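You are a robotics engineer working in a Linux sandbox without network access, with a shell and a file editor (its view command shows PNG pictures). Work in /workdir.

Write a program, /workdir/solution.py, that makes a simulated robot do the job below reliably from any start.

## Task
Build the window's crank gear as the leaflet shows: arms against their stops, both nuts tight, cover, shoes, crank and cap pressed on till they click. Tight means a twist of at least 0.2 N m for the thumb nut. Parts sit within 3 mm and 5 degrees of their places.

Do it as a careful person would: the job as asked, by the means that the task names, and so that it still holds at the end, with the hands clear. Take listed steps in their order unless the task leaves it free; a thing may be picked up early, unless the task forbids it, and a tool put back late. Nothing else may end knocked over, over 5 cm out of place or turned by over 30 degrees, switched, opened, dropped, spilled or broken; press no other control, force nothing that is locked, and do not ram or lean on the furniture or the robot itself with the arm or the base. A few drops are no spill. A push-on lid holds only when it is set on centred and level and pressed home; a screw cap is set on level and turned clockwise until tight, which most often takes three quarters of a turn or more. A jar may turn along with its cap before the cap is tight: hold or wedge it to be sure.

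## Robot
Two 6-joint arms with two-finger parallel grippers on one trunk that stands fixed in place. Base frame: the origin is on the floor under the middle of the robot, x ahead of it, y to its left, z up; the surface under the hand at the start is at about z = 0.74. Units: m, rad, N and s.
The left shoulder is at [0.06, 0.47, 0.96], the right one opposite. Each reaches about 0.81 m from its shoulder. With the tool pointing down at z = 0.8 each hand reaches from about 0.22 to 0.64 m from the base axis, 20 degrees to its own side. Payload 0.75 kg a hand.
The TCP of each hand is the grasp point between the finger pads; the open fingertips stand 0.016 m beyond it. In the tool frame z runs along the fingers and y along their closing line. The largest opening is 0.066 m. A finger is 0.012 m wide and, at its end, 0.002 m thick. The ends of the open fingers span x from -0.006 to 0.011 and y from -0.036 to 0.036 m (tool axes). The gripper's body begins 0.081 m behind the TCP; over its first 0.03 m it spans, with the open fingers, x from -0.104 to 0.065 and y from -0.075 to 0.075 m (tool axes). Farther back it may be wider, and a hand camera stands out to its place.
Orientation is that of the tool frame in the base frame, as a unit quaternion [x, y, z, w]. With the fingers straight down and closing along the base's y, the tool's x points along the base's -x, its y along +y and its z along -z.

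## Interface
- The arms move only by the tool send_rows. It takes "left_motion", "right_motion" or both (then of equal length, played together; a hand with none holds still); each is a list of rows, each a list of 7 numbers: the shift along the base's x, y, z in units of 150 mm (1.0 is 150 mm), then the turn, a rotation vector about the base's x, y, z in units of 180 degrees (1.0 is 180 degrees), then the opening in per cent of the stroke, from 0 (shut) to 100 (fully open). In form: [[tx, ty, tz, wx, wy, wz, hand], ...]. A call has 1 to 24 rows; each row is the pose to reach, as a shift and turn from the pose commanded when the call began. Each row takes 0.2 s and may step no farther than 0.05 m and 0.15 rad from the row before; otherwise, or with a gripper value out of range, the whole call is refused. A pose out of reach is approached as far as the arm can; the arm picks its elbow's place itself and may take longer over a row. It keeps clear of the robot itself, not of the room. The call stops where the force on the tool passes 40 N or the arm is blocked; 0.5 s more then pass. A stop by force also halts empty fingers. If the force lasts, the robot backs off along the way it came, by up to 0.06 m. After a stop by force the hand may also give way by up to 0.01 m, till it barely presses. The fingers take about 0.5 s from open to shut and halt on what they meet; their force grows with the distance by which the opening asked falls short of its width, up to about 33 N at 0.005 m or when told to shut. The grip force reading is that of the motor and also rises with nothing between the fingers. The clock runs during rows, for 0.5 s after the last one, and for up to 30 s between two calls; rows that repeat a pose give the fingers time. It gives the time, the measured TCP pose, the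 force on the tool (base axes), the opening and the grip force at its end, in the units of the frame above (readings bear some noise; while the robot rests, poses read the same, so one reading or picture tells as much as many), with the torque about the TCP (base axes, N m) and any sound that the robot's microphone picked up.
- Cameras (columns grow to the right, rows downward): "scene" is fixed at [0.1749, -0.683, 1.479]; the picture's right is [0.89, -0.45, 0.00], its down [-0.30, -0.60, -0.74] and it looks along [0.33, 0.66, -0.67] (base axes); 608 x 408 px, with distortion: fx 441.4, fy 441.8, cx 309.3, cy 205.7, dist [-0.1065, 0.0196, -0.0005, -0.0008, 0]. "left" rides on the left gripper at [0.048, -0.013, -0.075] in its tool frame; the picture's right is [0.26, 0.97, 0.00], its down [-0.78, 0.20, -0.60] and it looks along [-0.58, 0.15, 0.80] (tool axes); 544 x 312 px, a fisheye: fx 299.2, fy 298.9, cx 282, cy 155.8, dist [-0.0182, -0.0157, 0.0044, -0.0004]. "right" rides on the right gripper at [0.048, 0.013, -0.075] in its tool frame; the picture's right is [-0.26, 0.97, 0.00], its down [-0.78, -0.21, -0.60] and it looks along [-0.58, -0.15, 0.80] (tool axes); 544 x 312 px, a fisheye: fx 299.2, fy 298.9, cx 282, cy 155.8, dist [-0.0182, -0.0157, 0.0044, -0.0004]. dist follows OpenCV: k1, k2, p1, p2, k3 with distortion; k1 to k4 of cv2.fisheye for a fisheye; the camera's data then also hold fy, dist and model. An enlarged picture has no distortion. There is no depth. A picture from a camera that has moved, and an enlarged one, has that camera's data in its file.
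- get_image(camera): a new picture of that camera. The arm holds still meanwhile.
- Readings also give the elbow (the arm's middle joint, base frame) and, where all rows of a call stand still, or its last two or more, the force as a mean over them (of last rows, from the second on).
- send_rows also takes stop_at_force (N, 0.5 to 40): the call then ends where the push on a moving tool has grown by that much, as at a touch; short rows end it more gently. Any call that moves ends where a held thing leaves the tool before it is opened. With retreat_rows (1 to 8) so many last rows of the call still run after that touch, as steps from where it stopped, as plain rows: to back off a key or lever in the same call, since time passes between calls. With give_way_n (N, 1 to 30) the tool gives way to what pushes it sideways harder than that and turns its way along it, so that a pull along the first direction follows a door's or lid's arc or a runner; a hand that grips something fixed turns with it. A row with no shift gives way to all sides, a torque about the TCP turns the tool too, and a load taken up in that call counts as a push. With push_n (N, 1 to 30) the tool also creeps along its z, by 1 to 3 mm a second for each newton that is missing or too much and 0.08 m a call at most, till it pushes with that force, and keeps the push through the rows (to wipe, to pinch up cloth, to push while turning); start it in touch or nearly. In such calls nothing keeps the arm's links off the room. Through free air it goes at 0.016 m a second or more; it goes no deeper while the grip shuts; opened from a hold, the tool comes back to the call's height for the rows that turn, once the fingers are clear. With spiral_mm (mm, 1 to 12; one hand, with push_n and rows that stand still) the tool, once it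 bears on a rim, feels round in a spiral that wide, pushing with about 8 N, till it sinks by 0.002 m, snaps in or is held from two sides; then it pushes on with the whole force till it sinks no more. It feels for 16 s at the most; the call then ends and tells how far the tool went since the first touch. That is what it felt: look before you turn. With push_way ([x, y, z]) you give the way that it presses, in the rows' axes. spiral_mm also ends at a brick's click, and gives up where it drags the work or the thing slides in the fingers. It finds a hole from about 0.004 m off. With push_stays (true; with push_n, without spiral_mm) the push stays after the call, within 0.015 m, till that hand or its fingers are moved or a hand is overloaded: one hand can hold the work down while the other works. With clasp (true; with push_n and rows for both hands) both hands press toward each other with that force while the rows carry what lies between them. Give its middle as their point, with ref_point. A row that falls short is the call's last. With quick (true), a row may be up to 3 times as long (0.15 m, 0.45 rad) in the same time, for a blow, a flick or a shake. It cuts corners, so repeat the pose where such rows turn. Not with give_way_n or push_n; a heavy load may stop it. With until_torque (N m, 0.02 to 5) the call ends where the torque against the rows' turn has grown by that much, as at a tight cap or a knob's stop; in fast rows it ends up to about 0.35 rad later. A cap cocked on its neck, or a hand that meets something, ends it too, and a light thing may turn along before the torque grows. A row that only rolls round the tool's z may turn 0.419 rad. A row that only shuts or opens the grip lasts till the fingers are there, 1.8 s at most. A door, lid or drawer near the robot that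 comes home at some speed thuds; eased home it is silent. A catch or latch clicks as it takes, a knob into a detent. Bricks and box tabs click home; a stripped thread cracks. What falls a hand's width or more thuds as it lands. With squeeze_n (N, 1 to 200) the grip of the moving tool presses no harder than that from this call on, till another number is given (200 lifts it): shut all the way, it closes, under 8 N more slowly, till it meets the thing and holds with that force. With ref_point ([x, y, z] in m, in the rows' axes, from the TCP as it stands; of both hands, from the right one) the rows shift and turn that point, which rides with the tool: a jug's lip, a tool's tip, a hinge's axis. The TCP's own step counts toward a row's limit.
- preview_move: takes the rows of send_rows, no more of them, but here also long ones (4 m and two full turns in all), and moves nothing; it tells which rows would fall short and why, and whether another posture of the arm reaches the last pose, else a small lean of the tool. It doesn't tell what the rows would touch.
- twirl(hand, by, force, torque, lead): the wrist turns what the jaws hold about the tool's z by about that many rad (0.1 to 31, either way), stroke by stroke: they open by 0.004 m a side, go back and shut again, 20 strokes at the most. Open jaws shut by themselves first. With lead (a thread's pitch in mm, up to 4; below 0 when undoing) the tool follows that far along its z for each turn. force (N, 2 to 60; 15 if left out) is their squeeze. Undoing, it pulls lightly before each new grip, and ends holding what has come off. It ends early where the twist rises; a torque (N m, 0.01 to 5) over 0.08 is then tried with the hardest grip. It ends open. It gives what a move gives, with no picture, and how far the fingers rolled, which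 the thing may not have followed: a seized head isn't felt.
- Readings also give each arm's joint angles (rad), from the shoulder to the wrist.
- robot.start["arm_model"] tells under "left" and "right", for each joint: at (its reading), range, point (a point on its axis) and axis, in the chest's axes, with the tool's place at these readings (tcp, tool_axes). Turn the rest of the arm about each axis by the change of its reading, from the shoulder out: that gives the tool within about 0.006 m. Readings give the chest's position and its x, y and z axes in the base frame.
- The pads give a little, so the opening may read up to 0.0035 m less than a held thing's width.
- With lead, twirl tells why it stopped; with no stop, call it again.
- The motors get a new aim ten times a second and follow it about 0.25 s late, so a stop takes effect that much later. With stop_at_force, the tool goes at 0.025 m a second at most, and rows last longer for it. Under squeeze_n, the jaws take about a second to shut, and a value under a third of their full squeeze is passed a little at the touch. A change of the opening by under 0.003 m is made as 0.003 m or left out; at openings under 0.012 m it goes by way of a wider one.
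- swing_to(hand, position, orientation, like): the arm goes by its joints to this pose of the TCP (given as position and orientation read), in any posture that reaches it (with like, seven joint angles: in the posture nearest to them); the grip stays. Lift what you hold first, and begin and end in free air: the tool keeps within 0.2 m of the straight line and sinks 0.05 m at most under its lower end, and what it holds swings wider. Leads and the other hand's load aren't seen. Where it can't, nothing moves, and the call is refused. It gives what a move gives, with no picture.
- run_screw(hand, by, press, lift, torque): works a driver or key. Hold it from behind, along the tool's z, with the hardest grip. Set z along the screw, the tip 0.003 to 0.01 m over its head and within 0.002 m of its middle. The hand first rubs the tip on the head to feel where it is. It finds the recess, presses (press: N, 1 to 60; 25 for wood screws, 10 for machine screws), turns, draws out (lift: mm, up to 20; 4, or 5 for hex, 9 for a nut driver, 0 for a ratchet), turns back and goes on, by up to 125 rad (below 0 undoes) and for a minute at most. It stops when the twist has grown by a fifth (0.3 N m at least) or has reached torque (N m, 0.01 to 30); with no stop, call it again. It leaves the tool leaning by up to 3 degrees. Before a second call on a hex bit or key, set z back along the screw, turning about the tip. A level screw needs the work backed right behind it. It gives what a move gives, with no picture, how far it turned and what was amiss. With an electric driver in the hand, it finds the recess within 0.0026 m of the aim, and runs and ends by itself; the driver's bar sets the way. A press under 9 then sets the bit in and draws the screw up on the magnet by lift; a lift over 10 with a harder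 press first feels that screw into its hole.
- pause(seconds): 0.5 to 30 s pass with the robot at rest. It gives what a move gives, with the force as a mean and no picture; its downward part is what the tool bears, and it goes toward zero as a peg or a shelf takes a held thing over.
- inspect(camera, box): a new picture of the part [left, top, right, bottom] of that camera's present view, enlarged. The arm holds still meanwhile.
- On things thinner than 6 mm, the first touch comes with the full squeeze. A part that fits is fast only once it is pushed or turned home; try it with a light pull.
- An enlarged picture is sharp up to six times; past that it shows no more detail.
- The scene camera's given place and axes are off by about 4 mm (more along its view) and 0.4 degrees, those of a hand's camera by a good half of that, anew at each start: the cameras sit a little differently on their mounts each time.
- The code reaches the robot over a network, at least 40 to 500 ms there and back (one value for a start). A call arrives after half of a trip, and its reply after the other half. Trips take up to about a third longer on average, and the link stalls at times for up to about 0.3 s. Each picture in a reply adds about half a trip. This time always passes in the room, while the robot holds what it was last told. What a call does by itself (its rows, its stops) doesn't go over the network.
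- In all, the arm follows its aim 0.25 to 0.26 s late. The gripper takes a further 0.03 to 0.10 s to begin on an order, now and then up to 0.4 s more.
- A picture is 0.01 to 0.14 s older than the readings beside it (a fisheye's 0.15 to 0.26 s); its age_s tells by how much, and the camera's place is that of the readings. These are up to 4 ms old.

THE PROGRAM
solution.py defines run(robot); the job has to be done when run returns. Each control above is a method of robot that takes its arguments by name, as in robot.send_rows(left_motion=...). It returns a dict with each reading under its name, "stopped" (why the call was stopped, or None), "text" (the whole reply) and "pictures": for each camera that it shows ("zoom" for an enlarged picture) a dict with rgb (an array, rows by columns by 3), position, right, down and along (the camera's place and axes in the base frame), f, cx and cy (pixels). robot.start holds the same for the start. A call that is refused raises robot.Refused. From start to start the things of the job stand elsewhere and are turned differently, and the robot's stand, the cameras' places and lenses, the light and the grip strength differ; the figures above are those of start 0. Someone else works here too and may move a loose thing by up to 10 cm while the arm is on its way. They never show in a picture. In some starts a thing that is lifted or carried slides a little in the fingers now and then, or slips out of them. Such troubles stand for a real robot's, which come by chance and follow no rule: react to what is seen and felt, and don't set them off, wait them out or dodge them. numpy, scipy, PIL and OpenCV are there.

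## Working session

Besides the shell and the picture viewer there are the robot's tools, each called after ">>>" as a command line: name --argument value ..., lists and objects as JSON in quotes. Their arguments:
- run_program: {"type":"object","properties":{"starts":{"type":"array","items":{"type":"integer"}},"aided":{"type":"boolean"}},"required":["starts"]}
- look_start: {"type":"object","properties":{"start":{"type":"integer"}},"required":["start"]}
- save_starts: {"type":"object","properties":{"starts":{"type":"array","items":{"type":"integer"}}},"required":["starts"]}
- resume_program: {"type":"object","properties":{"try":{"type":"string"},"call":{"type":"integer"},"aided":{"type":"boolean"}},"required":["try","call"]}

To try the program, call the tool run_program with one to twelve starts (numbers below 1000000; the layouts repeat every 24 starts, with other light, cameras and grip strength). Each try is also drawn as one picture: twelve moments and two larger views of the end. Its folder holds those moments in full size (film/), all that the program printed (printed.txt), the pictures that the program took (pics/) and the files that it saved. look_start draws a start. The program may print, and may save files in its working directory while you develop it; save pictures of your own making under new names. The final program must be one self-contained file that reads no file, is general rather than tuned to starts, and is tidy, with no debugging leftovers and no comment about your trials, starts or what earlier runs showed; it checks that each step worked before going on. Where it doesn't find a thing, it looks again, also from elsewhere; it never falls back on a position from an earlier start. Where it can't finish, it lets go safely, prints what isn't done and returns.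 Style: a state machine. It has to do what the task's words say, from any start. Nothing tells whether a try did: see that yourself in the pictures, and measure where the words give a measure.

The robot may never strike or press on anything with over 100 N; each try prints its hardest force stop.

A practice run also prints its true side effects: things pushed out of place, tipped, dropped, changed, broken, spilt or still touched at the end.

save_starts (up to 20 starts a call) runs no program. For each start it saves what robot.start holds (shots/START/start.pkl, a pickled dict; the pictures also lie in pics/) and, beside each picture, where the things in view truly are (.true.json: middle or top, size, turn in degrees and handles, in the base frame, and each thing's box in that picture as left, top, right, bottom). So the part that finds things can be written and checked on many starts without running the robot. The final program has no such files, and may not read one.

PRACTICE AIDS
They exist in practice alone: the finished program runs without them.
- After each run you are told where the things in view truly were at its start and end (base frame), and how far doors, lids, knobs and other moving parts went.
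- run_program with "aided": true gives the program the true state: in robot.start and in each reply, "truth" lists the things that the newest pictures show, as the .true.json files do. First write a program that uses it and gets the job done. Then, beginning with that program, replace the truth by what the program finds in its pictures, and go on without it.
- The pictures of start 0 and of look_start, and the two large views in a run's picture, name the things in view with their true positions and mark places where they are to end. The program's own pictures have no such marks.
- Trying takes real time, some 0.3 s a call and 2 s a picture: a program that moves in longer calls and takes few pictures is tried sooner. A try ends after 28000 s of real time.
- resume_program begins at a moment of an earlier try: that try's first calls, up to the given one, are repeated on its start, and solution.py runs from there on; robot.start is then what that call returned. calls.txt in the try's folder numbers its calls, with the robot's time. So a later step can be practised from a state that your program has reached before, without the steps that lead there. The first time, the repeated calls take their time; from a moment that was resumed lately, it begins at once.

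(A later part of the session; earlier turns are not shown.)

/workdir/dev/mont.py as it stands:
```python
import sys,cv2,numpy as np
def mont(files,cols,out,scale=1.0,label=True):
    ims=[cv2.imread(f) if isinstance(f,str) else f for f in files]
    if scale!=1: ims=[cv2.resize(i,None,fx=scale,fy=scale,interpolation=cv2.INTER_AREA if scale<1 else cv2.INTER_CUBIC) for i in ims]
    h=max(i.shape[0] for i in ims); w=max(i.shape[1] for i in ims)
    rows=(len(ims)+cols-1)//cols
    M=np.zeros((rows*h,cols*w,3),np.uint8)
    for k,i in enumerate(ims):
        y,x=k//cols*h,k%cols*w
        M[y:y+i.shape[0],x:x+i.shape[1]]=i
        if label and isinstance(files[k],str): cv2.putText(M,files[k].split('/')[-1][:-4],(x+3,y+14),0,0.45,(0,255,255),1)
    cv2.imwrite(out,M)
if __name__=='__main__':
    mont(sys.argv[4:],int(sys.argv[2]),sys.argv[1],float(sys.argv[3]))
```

View /tmp/m.png

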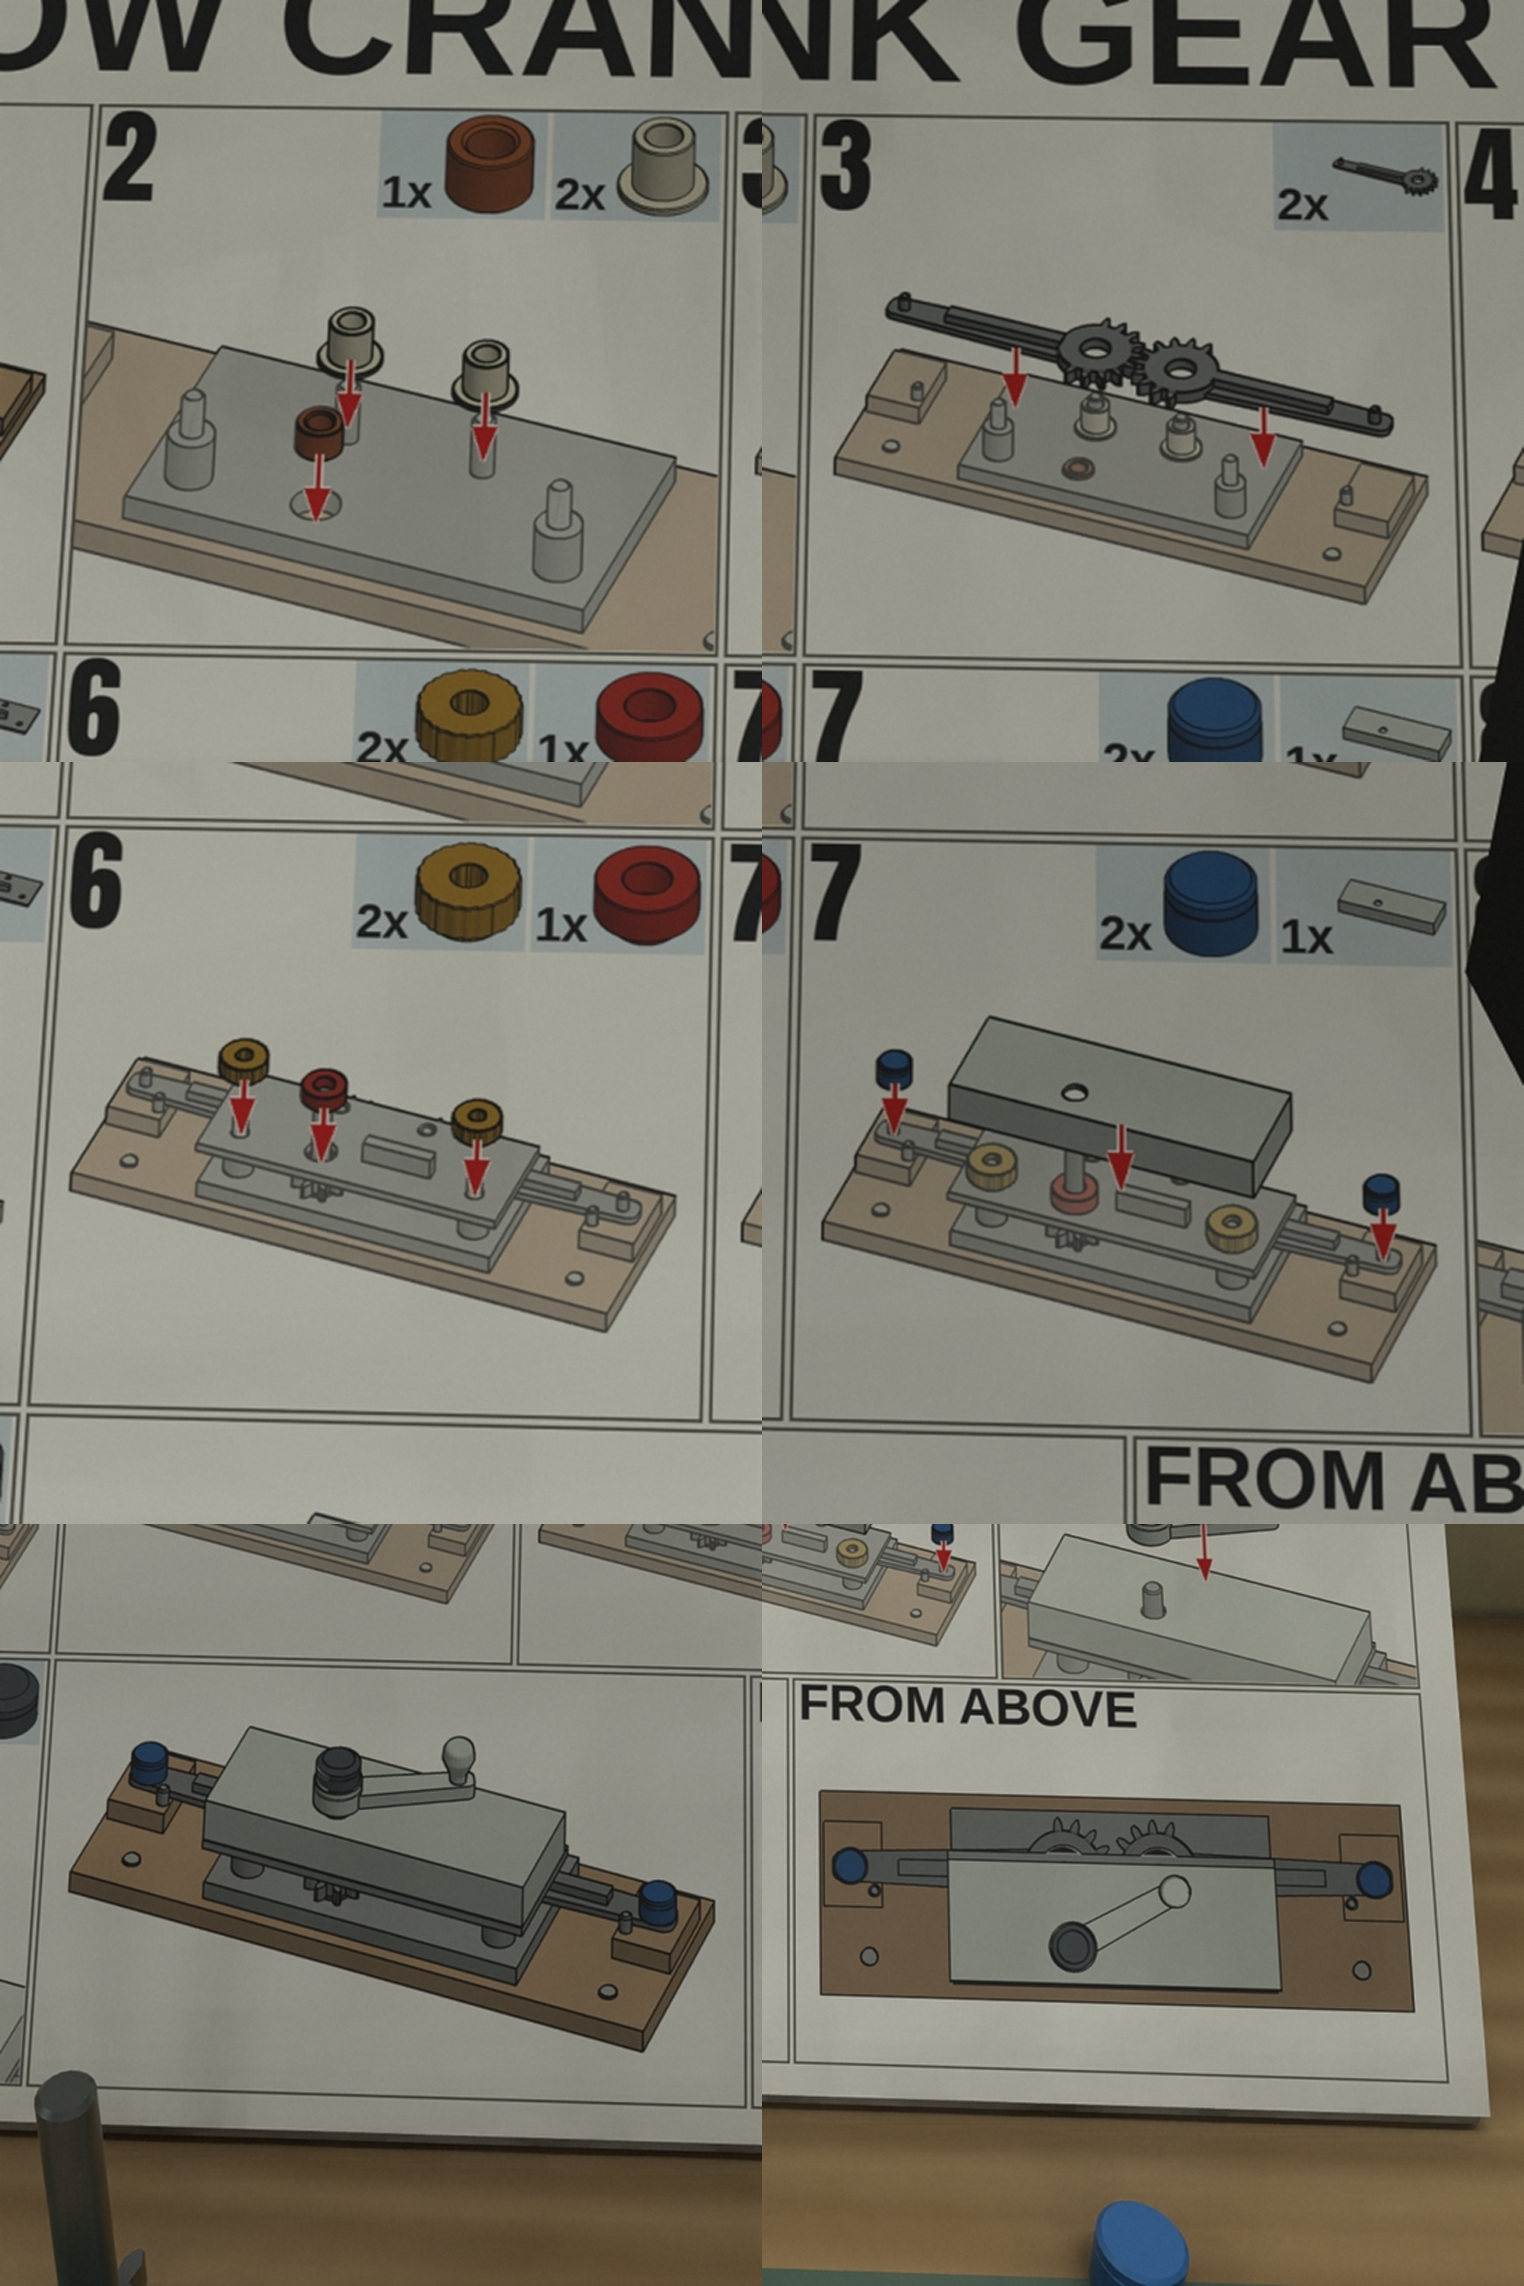

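View /tmp/m2.png

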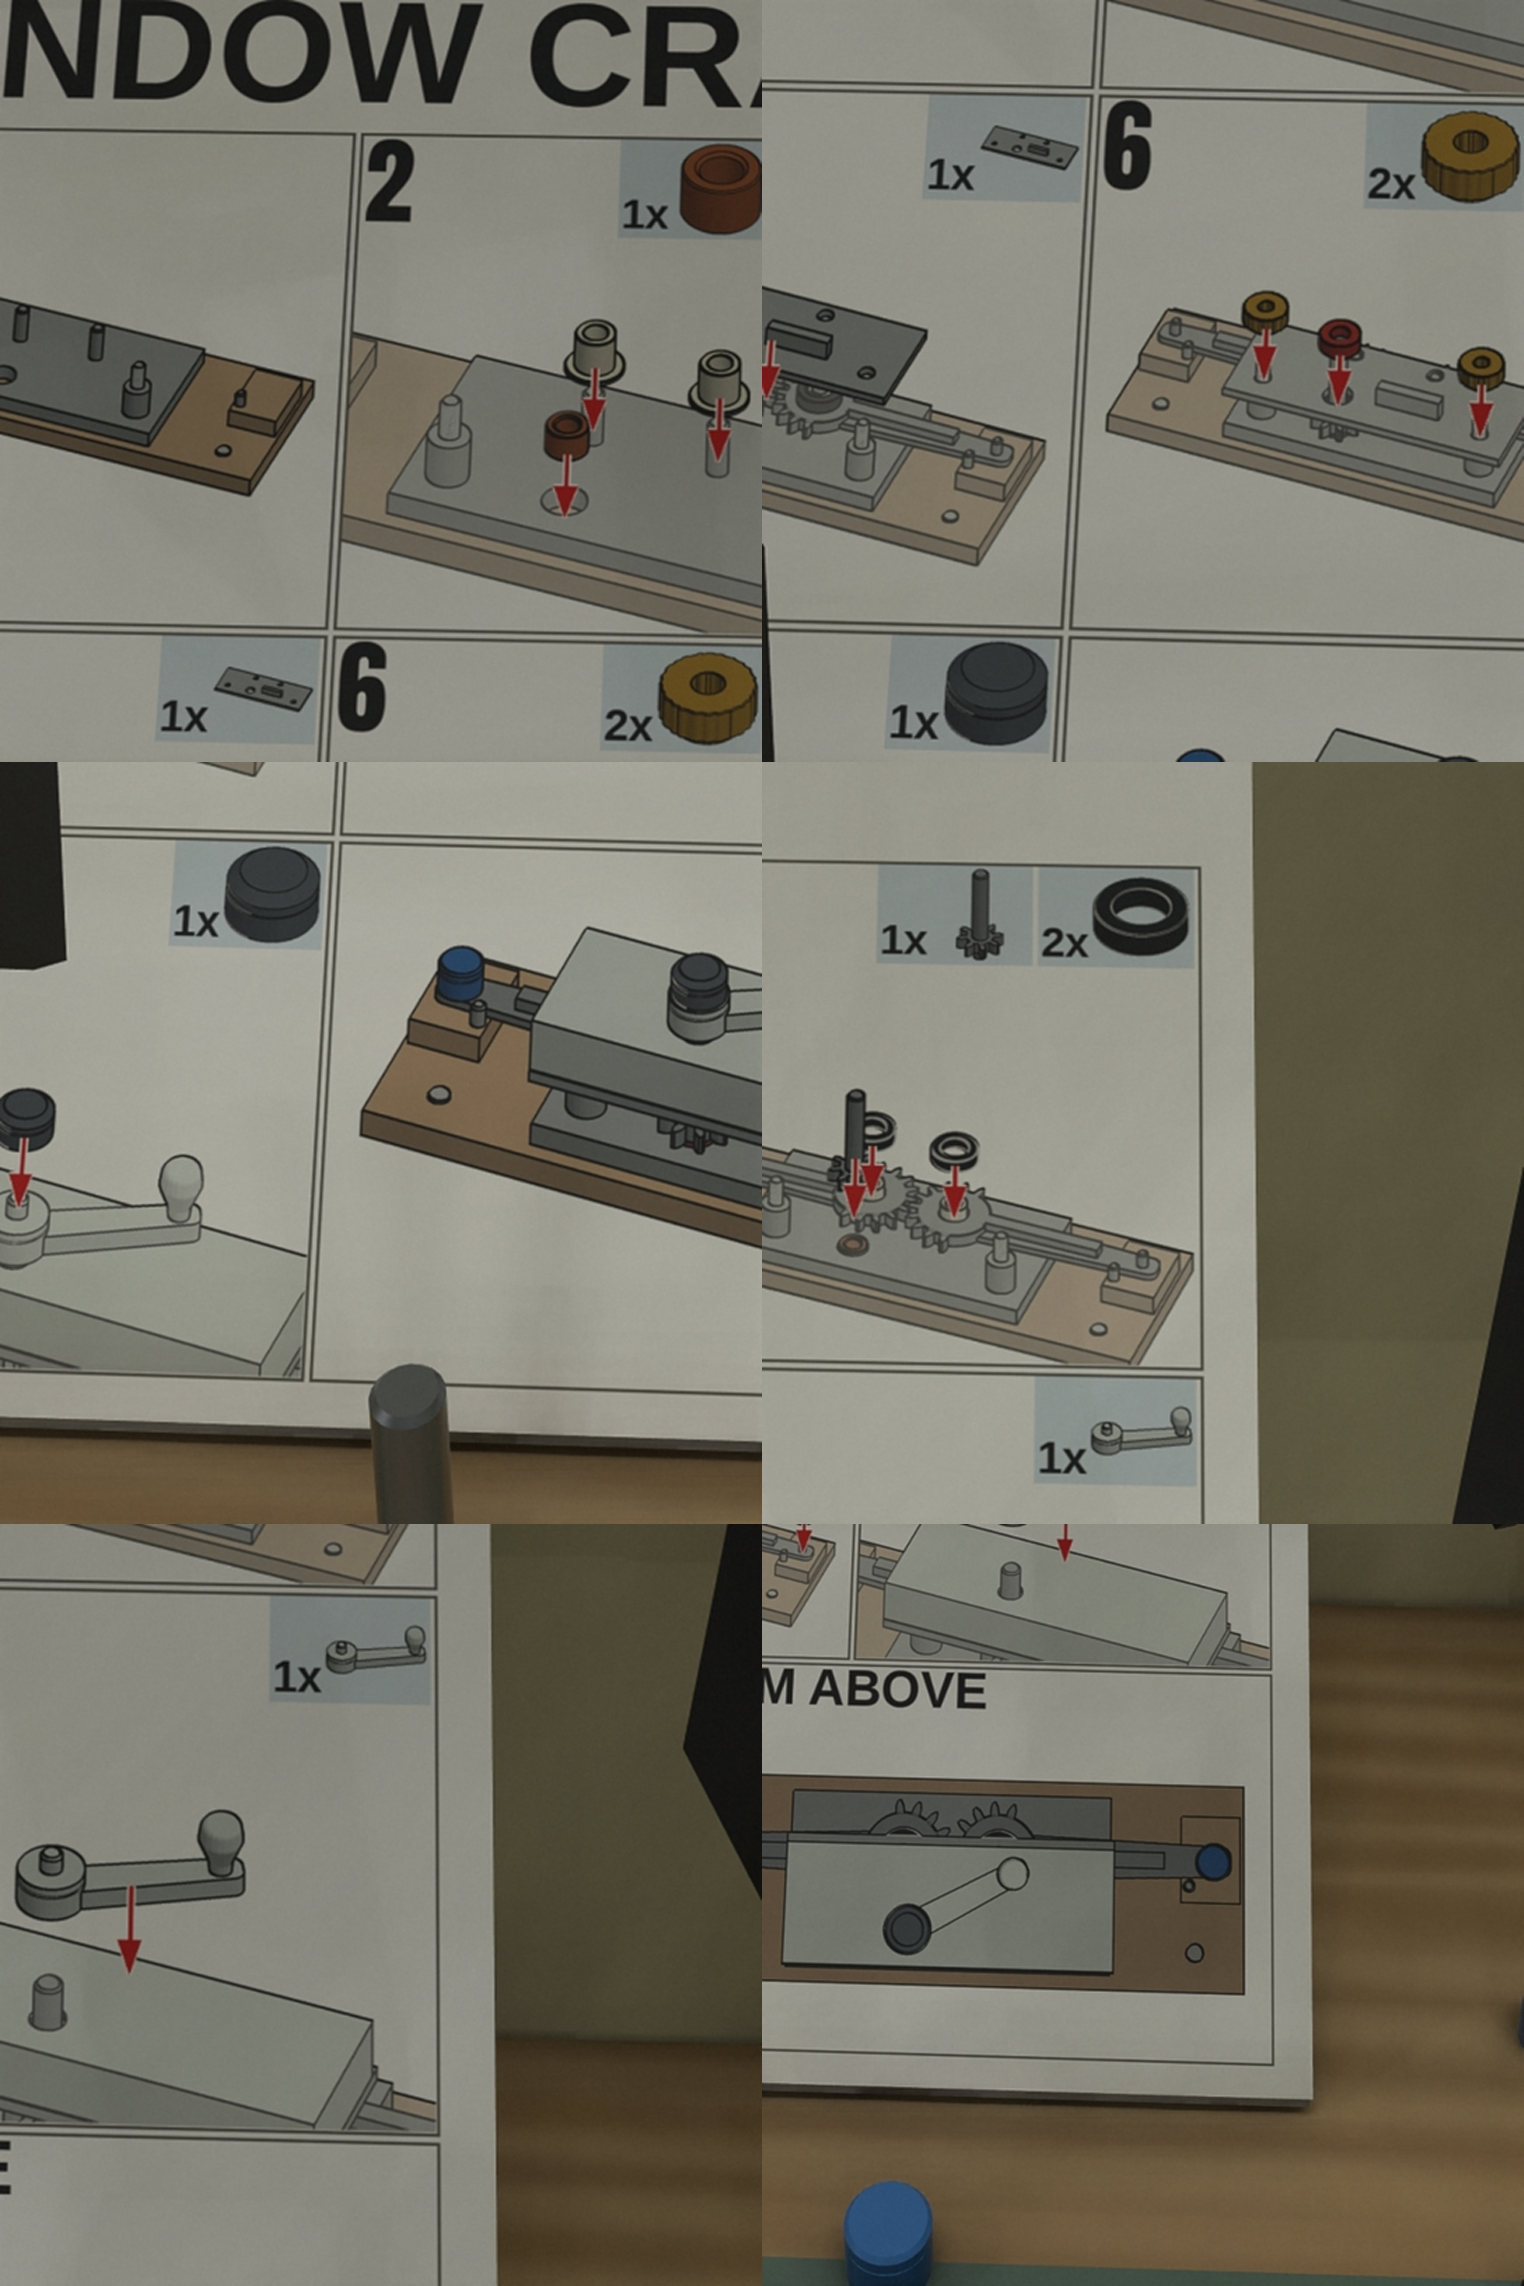

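```bash
cd /workdir; python3 -c "
import json,pickle
for s in range(12):
    seen={}
    for c in ['scene','right','left']:
        d=json.load(open(f'shots/{s}/pics/000_{c}.true.json'))
        for t in d['things']: seen[(t['name'],tuple(t['centre']))]=t
    st=pickle.load(open(f'shots/{s}/start.pkl','rb'))
    print(s,len(seen),st['left_position'],st['right_position'],st['chest position'],st['pictures']['scene']['position'],st['pictures']['scene']['along'])
    print('  ','; '.join(f\"{k[0].split()[-1][:6]} {k[1][0]:.2f},{k[1][1]:.2f},{t['foot_top_z'][0]},{t['yaw']:.0f}\"+(f' T{t[\"tilt\"]}' if t['tilt'] else '') for k,t in sorted(seen.items())))
    if s<3: print(set(k[0] for k in seen))
"; python3 dev/mont.py /tmp/m.png 3 1 shots/{1,2,3,4,5,6,7,8,9,10,11}/pics/000_scene.png
```

```text
0 16 [0.3264, 0.1364, 1.0315] [0.3419, -0.0842, 0.9983] [-0.0, -0.0001, 0.9599] [ 0.1749 -0.683   1.479 ] [ 0.3309  0.6605 -0.6739]
   bearin 0.42,0.13,0.74,40; cover 0.32,-0.06,0.74,-86; plate 0.32,0.16,0.74,-114; spindl 0.63,0.02,0.74,-155; bushin 0.45,-0.11,0.74,104; bushin 0.63,0.18,0.74,168; ring 0.41,-0.12,0.74,-100; ring 0.63,-0.30,0.74,-59; crank 0.47,0.21,0.74,-103; collar 0.42,0.20,0.74,-23; nut 0.43,0.02,0.74,13; nut 0.47,-0.02,0.74,173; arm 0.33,-0.25,0.74,-95; arm 0.46,-0.26,0.74,-77; shoe 0.64,-0.16,0.74,-63; shoe 0.70,-0.32,0.74,6
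{'thumb nut', 'bronze foot bearing', 'pinion spindle', 'spindle collar', 'gear top plate', 'track shoe', 'spare window crank', 'spacer ring', 'pivot bushing', 'gear cover', 'toothed window arm'}
1 16 [0.3197, 0.2707, 1.0797] [0.2862, -0.0294, 1.0366] [0.0, 0.0001, 0.9601] [ 0.2782 -0.6133  1.4298] [ 0.2516  0.6994 -0.6689]
   bearin 0.27,0.09,0.74,-43; cover 0.36,0.04,0.74,-89; plate 0.31,0.27,0.74,-85; spindl 0.63,0.36,0.74,-4; bushin 0.40,0.20,0.74,-125; bushin 0.48,0.29,0.74,118; ring 0.36,-0.24,0.74,-11; ring 0.49,-0.18,0.74,129; crank 0.40,0.33,0.733,-104 T85; collar 0.63,0.08,0.74,141; nut 0.42,0.06,0.74,138; nut 0.45,0.13,0.74,3; arm 0.32,-0.13,0.74,91; arm 0.41,-0.13,0.74,-95; shoe 0.47,-0.12,0.74,8; shoe 0.61,-0.21,0.74,-53
{'thumb nut', 'bronze foot bearing', 'pinion spindle', 'spindle collar', 'gear top plate', 'track shoe', 'spare window crank', 'spacer ring', 'pivot bushing', 'gear cover', 'toothed window arm'}
2 16 [0.313, 0.1662, 1.0569] [0.3305, -0.1224, 1.0176] [-0.0001, -0.0001, 0.96] [ 0.2186 -0.7434  1.4707] [ 0.3232  0.6792 -0.659 ]
   bearin 0.27,-0.07,0.74,52; cover 0.33,-0.05,0.74,-90; plate 0.32,0.18,0.74,-96; spindl 0.57,0.15,0.74,177; bushin 0.42,-0.05,0.74,79; bushin 0.52,0.25,0.74,-15; ring 0.55,-0.29,0.74,-8; ring 0.70,-0.35,0.74,-105; crank 0.43,0.23,0.733,-89 T85; collar 0.49,0.16,0.74,6; nut 0.42,0.00,0.74,-122; nut 0.43,-0.09,0.74,-40; arm 0.32,-0.28,0.74,-93; arm 0.41,-0.21,0.74,-81; shoe 0.61,-0.21,0.74,58; shoe 0.70,-0.27,0.74,49
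{'thumb nut', 'bronze foot bearing', 'pinion spindle', 'spindle collar', 'gear top plate', 'track shoe', 'spare window crank', 'spacer ring', 'pivot bushing', 'gear cover', 'toothed window arm'}
3 16 [0.3162, 0.1583, 1.026] [0.3368, -0.1029, 0.9707] [0.0, -0.0001, 0.9601] [ 0.1949 -0.6983  1.444 ] [ 0.3742  0.6619 -0.6496]
   bearin 0.46,-0.11,0.74,157; cover 0.33,-0.03,0.74,-89; plate 0.37,0.11,0.74,1; spindl 0.64,0.10,0.74,120; bushin 0.44,-0.05,0.74,120; bushin 0.62,0.15,0.74,74; ring 0.60,-0.34,0.74,-22; ring 0.61,-0.21,0.74,150; crank 0.43,0.24,0.733,19 T85; collar 0.48,0.18,0.74,60; nut 0.40,-0.11,0.74,-79; nut 0.41,0.01,0.74,-24; arm 0.30,-0.22,0.74,-89; arm 0.44,-0.22,0.74,-63; shoe 0.56,-0.29,0.74,121; shoe 0.65,-0.34,0.74,80
4 16 [0.3459, 0.0671, 0.9699] [0.3453, -0.2355, 1.0246] [-0.0001, 0.0001, 0.9601] [ 0.2228 -0.14    1.8093] [ 0.2431  0.0382 -0.9692]
   bearin 0.39,-0.14,0.74,120; cover 0.33,-0.10,0.74,-90; plate 0.36,0.18,0.74,-90; spindl 0.46,0.20,0.74,43; bushin 0.39,-0.01,0.74,-136; bushin 0.43,0.00,0.74,16; ring 0.27,-0.11,0.74,-93; ring 0.68,-0.28,0.74,118; crank 0.42,0.12,0.74,-86; collar 0.44,-0.13,0.74,-57; nut 0.42,-0.07,0.74,4; nut 0.48,-0.08,0.74,-46; arm 0.32,-0.29,0.74,-86; arm 0.44,-0.29,0.74,-93; shoe 0.56,-0.28,0.74,-117; shoe 0.69,-0.35,0.74,-63
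5 16 [0.4155, 0.3985, 1.0951] [0.3437, -0.0775, 1.0064] [-0.0003, -0.0, 0.9601] [ 0.3235 -0.6198  1.3701] [ 0.1804  0.7624 -0.6215]
   bearin 0.50,0.13,0.74,169; cover 0.38,0.04,0.74,-88; plate 0.38,0.25,0.74,-92; spindl 0.66,0.04,0.74,-174; bushin 0.49,0.28,0.74,-70; bushin 0.63,0.25,0.74,17; ring 0.47,-0.05,0.74,41; ring 0.65,-0.19,0.74,-177; crank 0.42,0.40,0.733,3 T85; collar 0.46,0.08,0.74,130; nut 0.50,0.17,0.74,-26; nut 0.51,0.01,0.74,2; arm 0.36,-0.16,0.74,-78; arm 0.46,-0.17,0.74,-95; shoe 0.58,-0.19,0.74,170; shoe 0.67,-0.11,0.74,91
6 16 [0.3824, 0.2502, 1.0002] [0.2743, -0.0901, 1.0659] [-0.0001, 0.0, 0.9599] [ 0.2015 -0.6605  1.5033] [ 0.2165  0.6875 -0.6931]
   bearin 0.58,-0.09,0.74,70; cover 0.30,0.00,0.74,-89; plate 0.26,0.19,0.74,-93; spindl 0.45,0.29,0.74,58; bushin 0.33,0.18,0.74,-96; bushin 0.40,0.13,0.74,63; ring 0.51,-0.19,0.74,-112; ring 0.70,-0.25,0.74,13; crank 0.37,0.27,0.733,-56 T85; collar 0.43,0.22,0.74,150; nut 0.36,0.05,0.74,-103; nut 0.41,-0.01,0.74,-48; arm 0.27,-0.18,0.74,-79; arm 0.39,-0.14,0.74,-79; shoe 0.41,-0.27,0.74,149; shoe 0.59,-0.17,0.74,14
7 16 [0.3223, 0.2676, 1.0756] [0.3489, -0.0433, 1.0027] [-0.0, -0.0001, 0.96] [0.2308 0.6854 1.5348] [ 0.22   -0.6542 -0.7236]
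   bearin 0.36,0.11,0.74,23; cover 0.30,0.06,0.74,-87; plate 0.32,0.26,0.74,-87; spindl 0.63,0.35,0.74,72; bushin 0.39,0.24,0.74,-11; bushin 0.63,0.12,0.74,52; ring 0.63,0.03,0.74,-107; ring 0.64,-0.08,0.74,-9; crank 0.53,0.25,0.733,2 T85; collar 0.44,0.12,0.74,74; nut 0.42,0.00,0.74,64; nut 0.43,0.07,0.74,-87; arm 0.31,-0.17,0.74,-77; arm 0.47,-0.14,0.74,-51; shoe 0.58,-0.12,0.74,131; shoe 0.69,-0.21,0.74,-49
8 16 [0.3542, 0.2229, 1.0268] [0.3233, -0.1416, 0.9995] [0.0001, 0.0002, 0.9601] [ 0.2485 -0.1456  1.7759] [ 0.1983  0.2015 -0.9592]
   bearin 0.54,-0.14,0.74,79; cover 0.30,0.05,0.74,-95; plate 0.31,0.28,0.74,-95; spindl 0.51,0.29,0.74,-69; bushin 0.40,0.17,0.74,-51; bushin 0.61,0.13,0.74,-130; ring 0.48,-0.13,0.74,-36; ring 0.60,-0.13,0.74,-104; crank 0.43,0.26,0.733,79 T85; collar 0.40,0.04,0.74,64; nut 0.42,-0.01,0.74,13; nut 0.46,0.07,0.74,-168; arm 0.31,-0.14,0.74,-95; arm 0.41,-0.12,0.74,-93; shoe 0.50,-0.20,0.74,-138; shoe 0.66,-0.23,0.74,-22
9 16 [0.3758, 0.2993, 1.0682] [0.3412, -0.0862, 1.0096] [-0.0, -0.0003, 0.9601] [0.155  0.9819 1.6034] [ 0.2447 -0.7409 -0.6254]
   bearin 0.27,-0.21,0.74,-160; cover 0.33,0.05,0.74,-90; plate 0.33,0.27,0.74,-104; spindl 0.62,0.21,0.74,83; bushin 0.42,0.22,0.74,61; bushin 0.65,0.10,0.74,5; ring 0.27,0.01,0.74,89; ring 0.42,-0.17,0.74,-63; crank 0.46,0.28,0.733,-153 T85; collar 0.52,0.35,0.74,179; nut 0.39,0.13,0.74,83; nut 0.43,0.13,0.74,-80; arm 0.33,-0.17,0.74,-91; arm 0.42,-0.05,0.74,-91; shoe 0.59,-0.17,0.74,171; shoe 0.64,-0.08,0.74,-42
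10 16 [0.3254, 0.1384, 0.9975] [0.4058, -0.2772, 1.0331] [-0.0001, 0.0001, 0.9601] [ 0.0828 -1.0157  1.6761] [ 0.2349  0.7422 -0.6276]
   bearin 0.52,-0.27,0.74,80; cover 0.33,-0.05,0.74,-90; plate 0.33,0.15,0.74,-90; spindl 0.40,0.03,0.74,-138; bushin 0.27,0.00,0.74,97; bushin 0.63,-0.14,0.74,133; ring 0.43,-0.34,0.74,-95; ring 0.60,-0.23,0.74,145; crank 0.47,0.19,0.74,-74; collar 0.56,0.15,0.74,115; nut 0.45,0.03,0.74,-13; nut 0.46,-0.07,0.74,174; arm 0.30,-0.23,0.74,-91; arm 0.41,-0.22,0.74,-93; shoe 0.53,-0.23,0.74,-13; shoe 0.67,-0.28,0.74,-35
11 16 [0.3909, 0.2769, 1.0277] [0.3437, -0.0749, 0.9705] [0.0001, 0.0001, 0.96] [-1.4000e-03 -8.3300e-02  2.0487e+00] [ 0.3717  0.1176 -0.9209]
   bearin 0.50,-0.18,0.74,40; cover 0.32,0.05,0.74,-91; plate 0.34,0.30,0.74,104; spindl 0.59,0.24,0.74,64; bushin 0.64,0.14,0.74,-109; bushin 0.70,0.34,0.74,-127; ring 0.59,-0.13,0.74,-86; ring 0.63,-0.09,0.74,-171; crank 0.46,0.32,0.733,88 T85; collar 0.63,0.06,0.74,-135; nut 0.42,0.01,0.74,-33; nut 0.43,0.16,0.74,-161; arm 0.31,-0.14,0.74,-76; arm 0.40,-0.15,0.74,-92; shoe 0.44,-0.25,0.74,89; shoe 0.52,-0.13,0.74,-83
```

View /tmp/m.png

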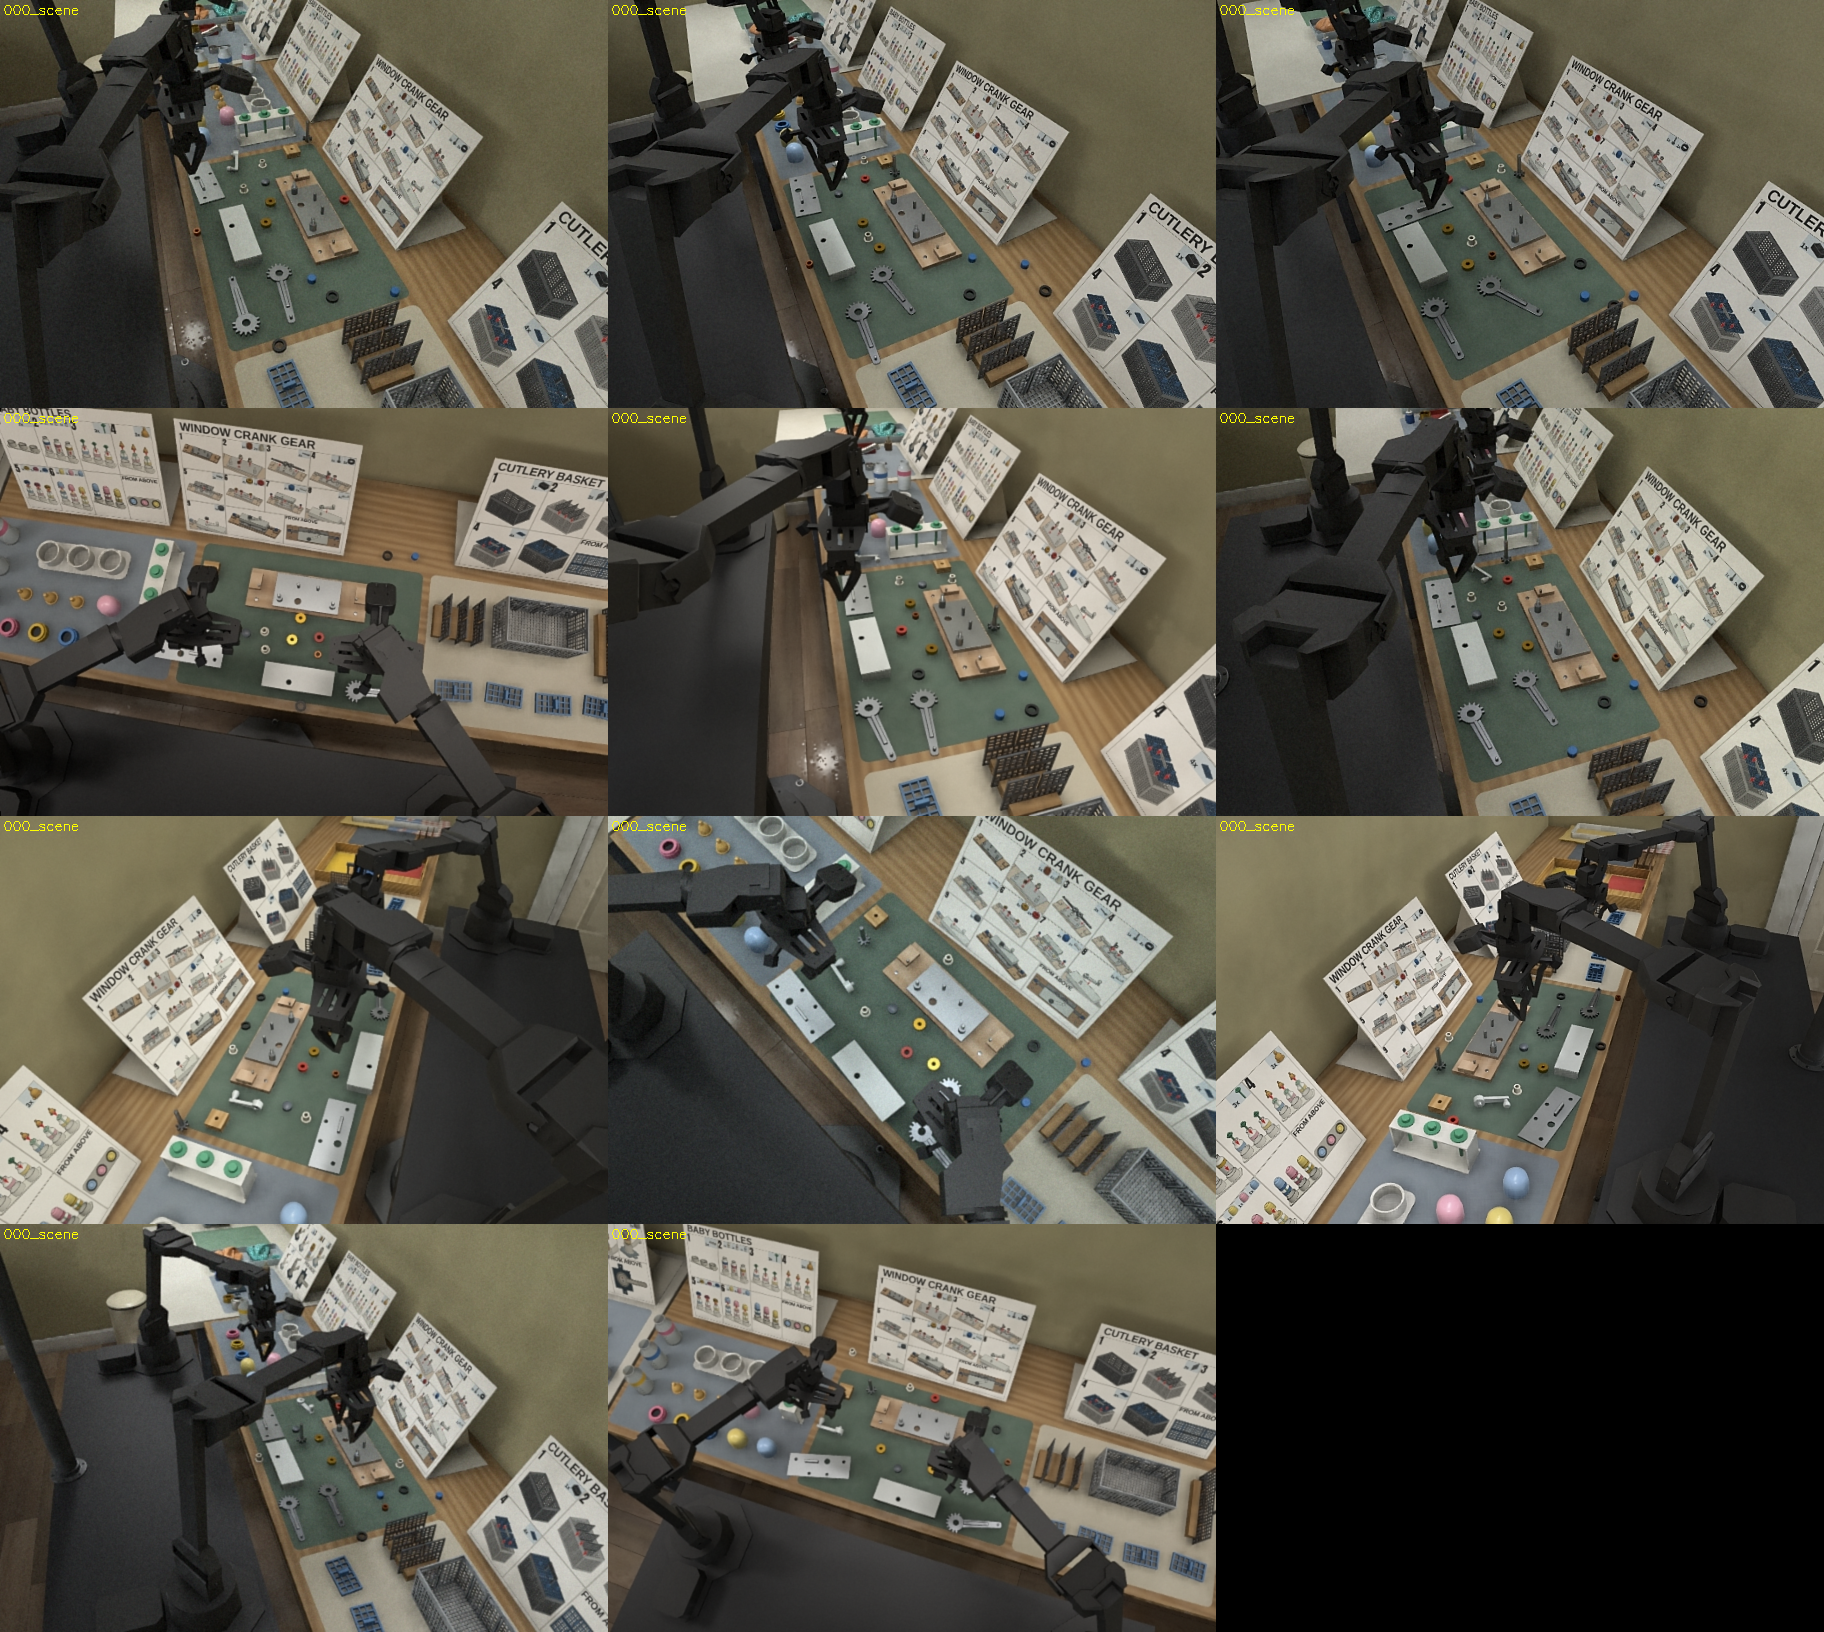

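```bash
cd /workdir; cat runs/004_start0/pics/003_zoom.json; echo
cat > dev/base0.py <<'EOF'
import numpy as np, cv2, pickle
from scipy.spatial.transform import Rotation as Rot
DOWN=np.array([[-1.,0,0],[0,1,0],[0,0,-1]])
def Rz(a): return Rot.from_rotvec([0,0,a]).as_matrix()
def Ry(a): return Rot.from_rotvec([0,a,0]).as_matrix()
def Rx(a): return Rot.from_rotvec([a,0,0]).as_matrix()
LOG=[]
class Rec:
    def __init__(s,robot): s.robot=robot; s.start=robot.start; s.Refused=robot.Refused; LOG.append(('start',{},robot.start))
    def __getattr__(s,n):
        f=getattr(s.robot,n)
        def g(**kw):
            r=f(**kw); LOG.append((n,kw,r)); return r
        return g
def save(): pickle.dump(LOG,open('log.pkl','wb'))
class H:
    def __init__(s,robot,name):
        s.r=robot; s.n=name; s.last=robot.start
        s.p=np.array(robot.start[name+'_position']); s.R=Rot.from_quat(robot.start[name+'_orientation']).as_matrix(); s.g=100
    def move(s,p=None,R=None,g=None,step=0.04,hold=0,**kw):
        p=s.p if p is None else np.array(p,float); R=s.R if R is None else R; g=s.g if g is None else g
        d=p-s.p; w=Rot.from_matrix(R@s.R.T).as_rotvec()
        n=max(1,int(np.ceil(max(np.linalg.norm(d)/step,np.linalg.norm(w)/0.14))))
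        if n+hold>24:
            s.move(s.p+d/2,Rot.from_rotvec(w/2).as_matrix()@s.R,g,step,**kw); return s.move(p,R,g,step,hold,**kw)
        rows=[[*(d*k/n/0.15),*(w*k/n/np.pi),g] for k in list(range(1,n+1))+[n]*hold]
        r=s.r.send_rows(**{s.n+'_motion':[[float(x) for x in q] for q in rows]},**kw)
        s.p,s.R,s.g,s.last=p,R,g,r
        LOG[-1][1]['cmd']=(s.n,p.copy(),R.copy())
        return r
    def pos(s): return np.array(s.last[s.n+'_position'])
    def rot(s): return Rot.from_quat(s.last[s.n+'_orientation']).as_matrix()
    def err(s): return np.round((s.pos()-s.p)*1e3,1),np.round(np.degrees(Rot.from_matrix(s.rot()@s.R.T).as_rotvec()),2)
EOF
cat dev/base0.py > solution.py; cat >> solution.py <<'EOF'
def run(robot):
    robot=Rec(robot)
    R=H(robot,'right'); L=H(robot,'left')
    L.move([0.3,0.4,1.03],DOWN)
    R.move([0.5,-0.02,0.87],DOWN)
    print('arrive',R.err())
    for i in range(4):
        R.last=robot.pause(seconds=0.5); print('pause',R.err(),R.last['right_contact_force'])
    for ax in range(3):
        p0=R.pos()
        for k in [1,2,3,4,5,6,5,4,3,2,1,0,-1,-2,-3,-2,-1,0]:
            p=np.array([0.5,-0.02,0.87]); p[ax]+=k*0.001
            R.move(p)
            print(ax,k,np.round((R.pos()-p0)*1e3,1),R.err(),R.last['right_contact_force'],R.last['clock'])
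    for g in (100,75,50,25,0):
        r=R.move(g=g,hold=2); print(g,r['right_gripper_width'],r['right_finger_force'])
        robot.get_image(camera='right')
        robot.inspect(camera='scene',box=[262,130,362,200])
    save()
EOF
```

```text
{"position": [0.4341, -0.0483, 1.0346], "right": [-0.0101, 0.9999, 0.0023], "down": [0.3388, 0.0012, 0.9409], "along": [0.9408, 0.0103, -0.3387], "f": 1691.2, "cx": 39.8, "cy": 98.0, "age_s": 0.192}
```

>>> run_program --starts '[0]' --aided true

```text
start 0: the program ran to its end; ended at 73 s after 75 calls; force stops 0; side effects: none; picture: runs/005_start0/film.png
truly, at the start (base frame, m): pivot bushing middle [0.626, 0.18, 0.749], turned 168.0 degrees; toothed window arm middle [0.328, -0.254, 0.746], turned -95.0 degrees; spacer ring middle [0.632, -0.302, 0.744], turned -59.0 degrees; pivot bushing middle [0.451, -0.109, 0.749], turned 104.0 degrees; toothed window arm middle [0.455, -0.262, 0.746], turned -77.0 degrees; spacer ring middle [0.406, -0.116, 0.744], turned -100.0 degrees; bronze foot bearing middle [0.423, 0.126, 0.746], turned 40.0 degrees; pinion spindle middle [0.632, 0.024, 0.776], turned -155.0 degrees; gear top plate middle [0.316, 0.164, 0.748], turned -114.0 degrees; spindle collar middle [0.417, 0.205, 0.747], turned -23.0 degrees; track shoe middle [0.644, -0.164, 0.746], turned -63.0 degrees; thumb nut middle [0.434, 0.022, 0.747], turned 13.0 degrees; track shoe middle [0.704, -0.32, 0.746], turned 6.0 degrees; thumb nut middle [0.475, -0.021, 0.747], turned 173.0 degrees; gear cover middle [0.323, -0.061, 0.752], turned -86.0 degrees; spare window crank middle [0.471, 0.209, 0.755], turned -103.0 degrees
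truly, at the end (base frame, m): pivot bushing middle [0.626, 0.18, 0.749], turned 168.0 degrees; toothed window arm middle [0.328, -0.254, 0.746], turned -95.0 degrees; spacer ring middle [0.632, -0.302, 0.744], turned -59.0 degrees; pivot bushing middle [0.451, -0.109, 0.749], turned 104.0 degrees; toothed window arm middle [0.455, -0.262, 0.746], turned -77.0 degrees; spacer ring middle [0.406, -0.116, 0.744], turned -100.0 degrees; bronze foot bearing middle [0.423, 0.126, 0.746], turned 40.0 degrees; pinion spindle middle [0.632, 0.024, 0.776], turned -155.0 degrees; gear top plate middle [0.316, 0.164, 0.748], turned -114.0 degrees; spindle collar middle [0.417, 0.205, 0.747], turned -23.0 degrees; track shoe middle [0.644, -0.164, 0.746], turned -63.0 degrees; thumb nut middle [0.434, 0.022, 0.747], turned 13.0 degrees; track shoe middle [0.704, -0.32, 0.746], turned 6.0 degrees; thumb nut middle [0.475, -0.021, 0.747], turned 173.0 degrees; gear cover middle [0.323, -0.061, 0.752], turned -86.0 degrees; spare window crank middle [0.471, 0.209, 0.755], turned -103.0 degrees
10.6, 11.8, -0.1] 39.4
1 -2 [ -3.6  -2.  -13.6] (array([-46.7, -19.8,  19.5]), array([-0.92,  1.03,  0.  ])) [11.3, 12.8, 0.2] 40.4
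1 -3 [ -4.2  -2.9 -14.2] (array([-47.3, -19.7,  18.9]), array([-0.92,  1.03,  0.  ])) [11.9, 14.1, -0.8] 41.3
1 -2 [ -4.2  -3.  -14.1] (array([-47.3, -20.8,  19. ]), array([-0.92,  1.03,  0.  ])) [7.5, 8.2, -1.2] 42.3
1 -1 [ -4.2  -3.1 -10.6] (array([-47.3, -21.9,  22.5]), array([-0.8 ,  0.92,  0.  ])) [-4.7, -4.0, -2.7] 43.3
1 0 [-3.1 -2.  -5.4] (array([-46.2, -21.8,  27.7]), array([-0.34,  0.57,  0.  ])) [-7.0, -7.8, -1.0] 44.3
2 1 [0.7 0.8 5.6] (array([-45.5, -21. ,  32.3]), array([-0.11,  0.34,  0.  ])) [-9.9, -11.1, -1.9] 45.2
2 2 [0.6 0.7 6.1] (array([-45.6, -21.1,  31.8]), array([-0.11,  0.34,  0.  ])) [-9.5, -11.1, -2.1] 46.2
2 3 [0.9 0.9 7.8] (array([-45.3, -20.9,  32.5]), array([-0.11,  0.23,  0.  ])) [-9.7, -9.6, -1.6] 47.2
2 4 [0.9 1.1 8.8] (array([-45.3, -20.7,  32.5]), array([-0.11,  0.23,  0.  ])) [-9.2, -10.9, -1.6] 48.2
2 5 [1.1 1.4 9. ] (array([-45.1, -20.4,  31.7]), array([-0.11,  0.23,  0.  ])) [1.7, 1.7, 1.2] 49.2
2 6 [0.9 0.9 7.1] (array([-45.3, -20.9,  28.8]), array([-0.23,  0.34,  0.  ])) [-3.0, -2.0, -0.4] 50.1
2 5 [0.8 0.7 9.1] (array([-45.4, -21.1,  31.8]), array([-0.23,  0.34,  0.  ])) [-7.2, -8.3, -0.5] 51.1
2 4 [1.7 1.6 9. ] (array([-44.5, -20.2,  32.7]), array([0.11, 0.11, 0.  ])) [2.7, 3.6, 2.7] 52.0
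2 3 [1.1 0.7 3. ] (array([-45.1, -21.1,  27.7]), array([-0.34,  0.46,  0.  ])) [7.2, 7.4, 2.5] 53.0
2 2 [ 0.4 -0.1 -1.9] (array([-45.8, -21.9,  23.8]), array([-0.69,  0.8 ,  0.  ])) [2.7, 3.3, -1.4] 54.1
2 1 [ 0.2 -0.4 -1.7] (array([-46. , -22.2,  25. ]), array([-0.69,  0.8 ,  0.  ])) [0.1, 0.9, -1.2] 55.0
2 0 [ 0.6  0.  -1.6] (array([-45.6, -21.8,  26.1]), array([-0.57,  0.69,  0.  ])) [3.4, 2.8, -0.3] 56.0
2 -1 [ 0.4  0.2 -7.1] (array([-45.8, -21.6,  21.6]), array([-0.69,  0.8 ,  0.  ])) [9.8, 10.7, 0.5] 57.0
2 -2 [ -0.2  -0.6 -10.7] (array([-46.4, -22.4,  19. ]), array([-0.92,  1.03,  0.  ])) [12.0, 12.9, -0.2] 57.9
2 -3 [ 0.  -0.5 -8.7] (array([-46.2, -22.3,  22. ]), array([-0.92,  1.03,  0.  ])) [-1.2, -1.0, -2.1] 58.9
2 -2 [ 0.1 -0.5 -8.5] (array([-46.1, -22.3,  21.2]), array([-0.92,  1.03,  0.  ])) [0.8, 0.5, -1.6] 59.8
2 -1 [ 0.1 -0.5 -8.2] (array([-46.1, -22.3,  20.5]), array([-0.8 ,  1.03,  0.  ])) [4.4, 3.2, -1.0] 60.8
2 0 [ 0.  -0.6 -5.7] (array([-46.2, -22.4,  22. ]), array([-0.8 ,  0.92,  0.  ])) [-4.2, -5.0, -3.8] 61.8
100 0.0659 0.0
75 0.05 0.1
50 0.0331 0.1
25 0.0169 0.1
0 0.0 25.8
```

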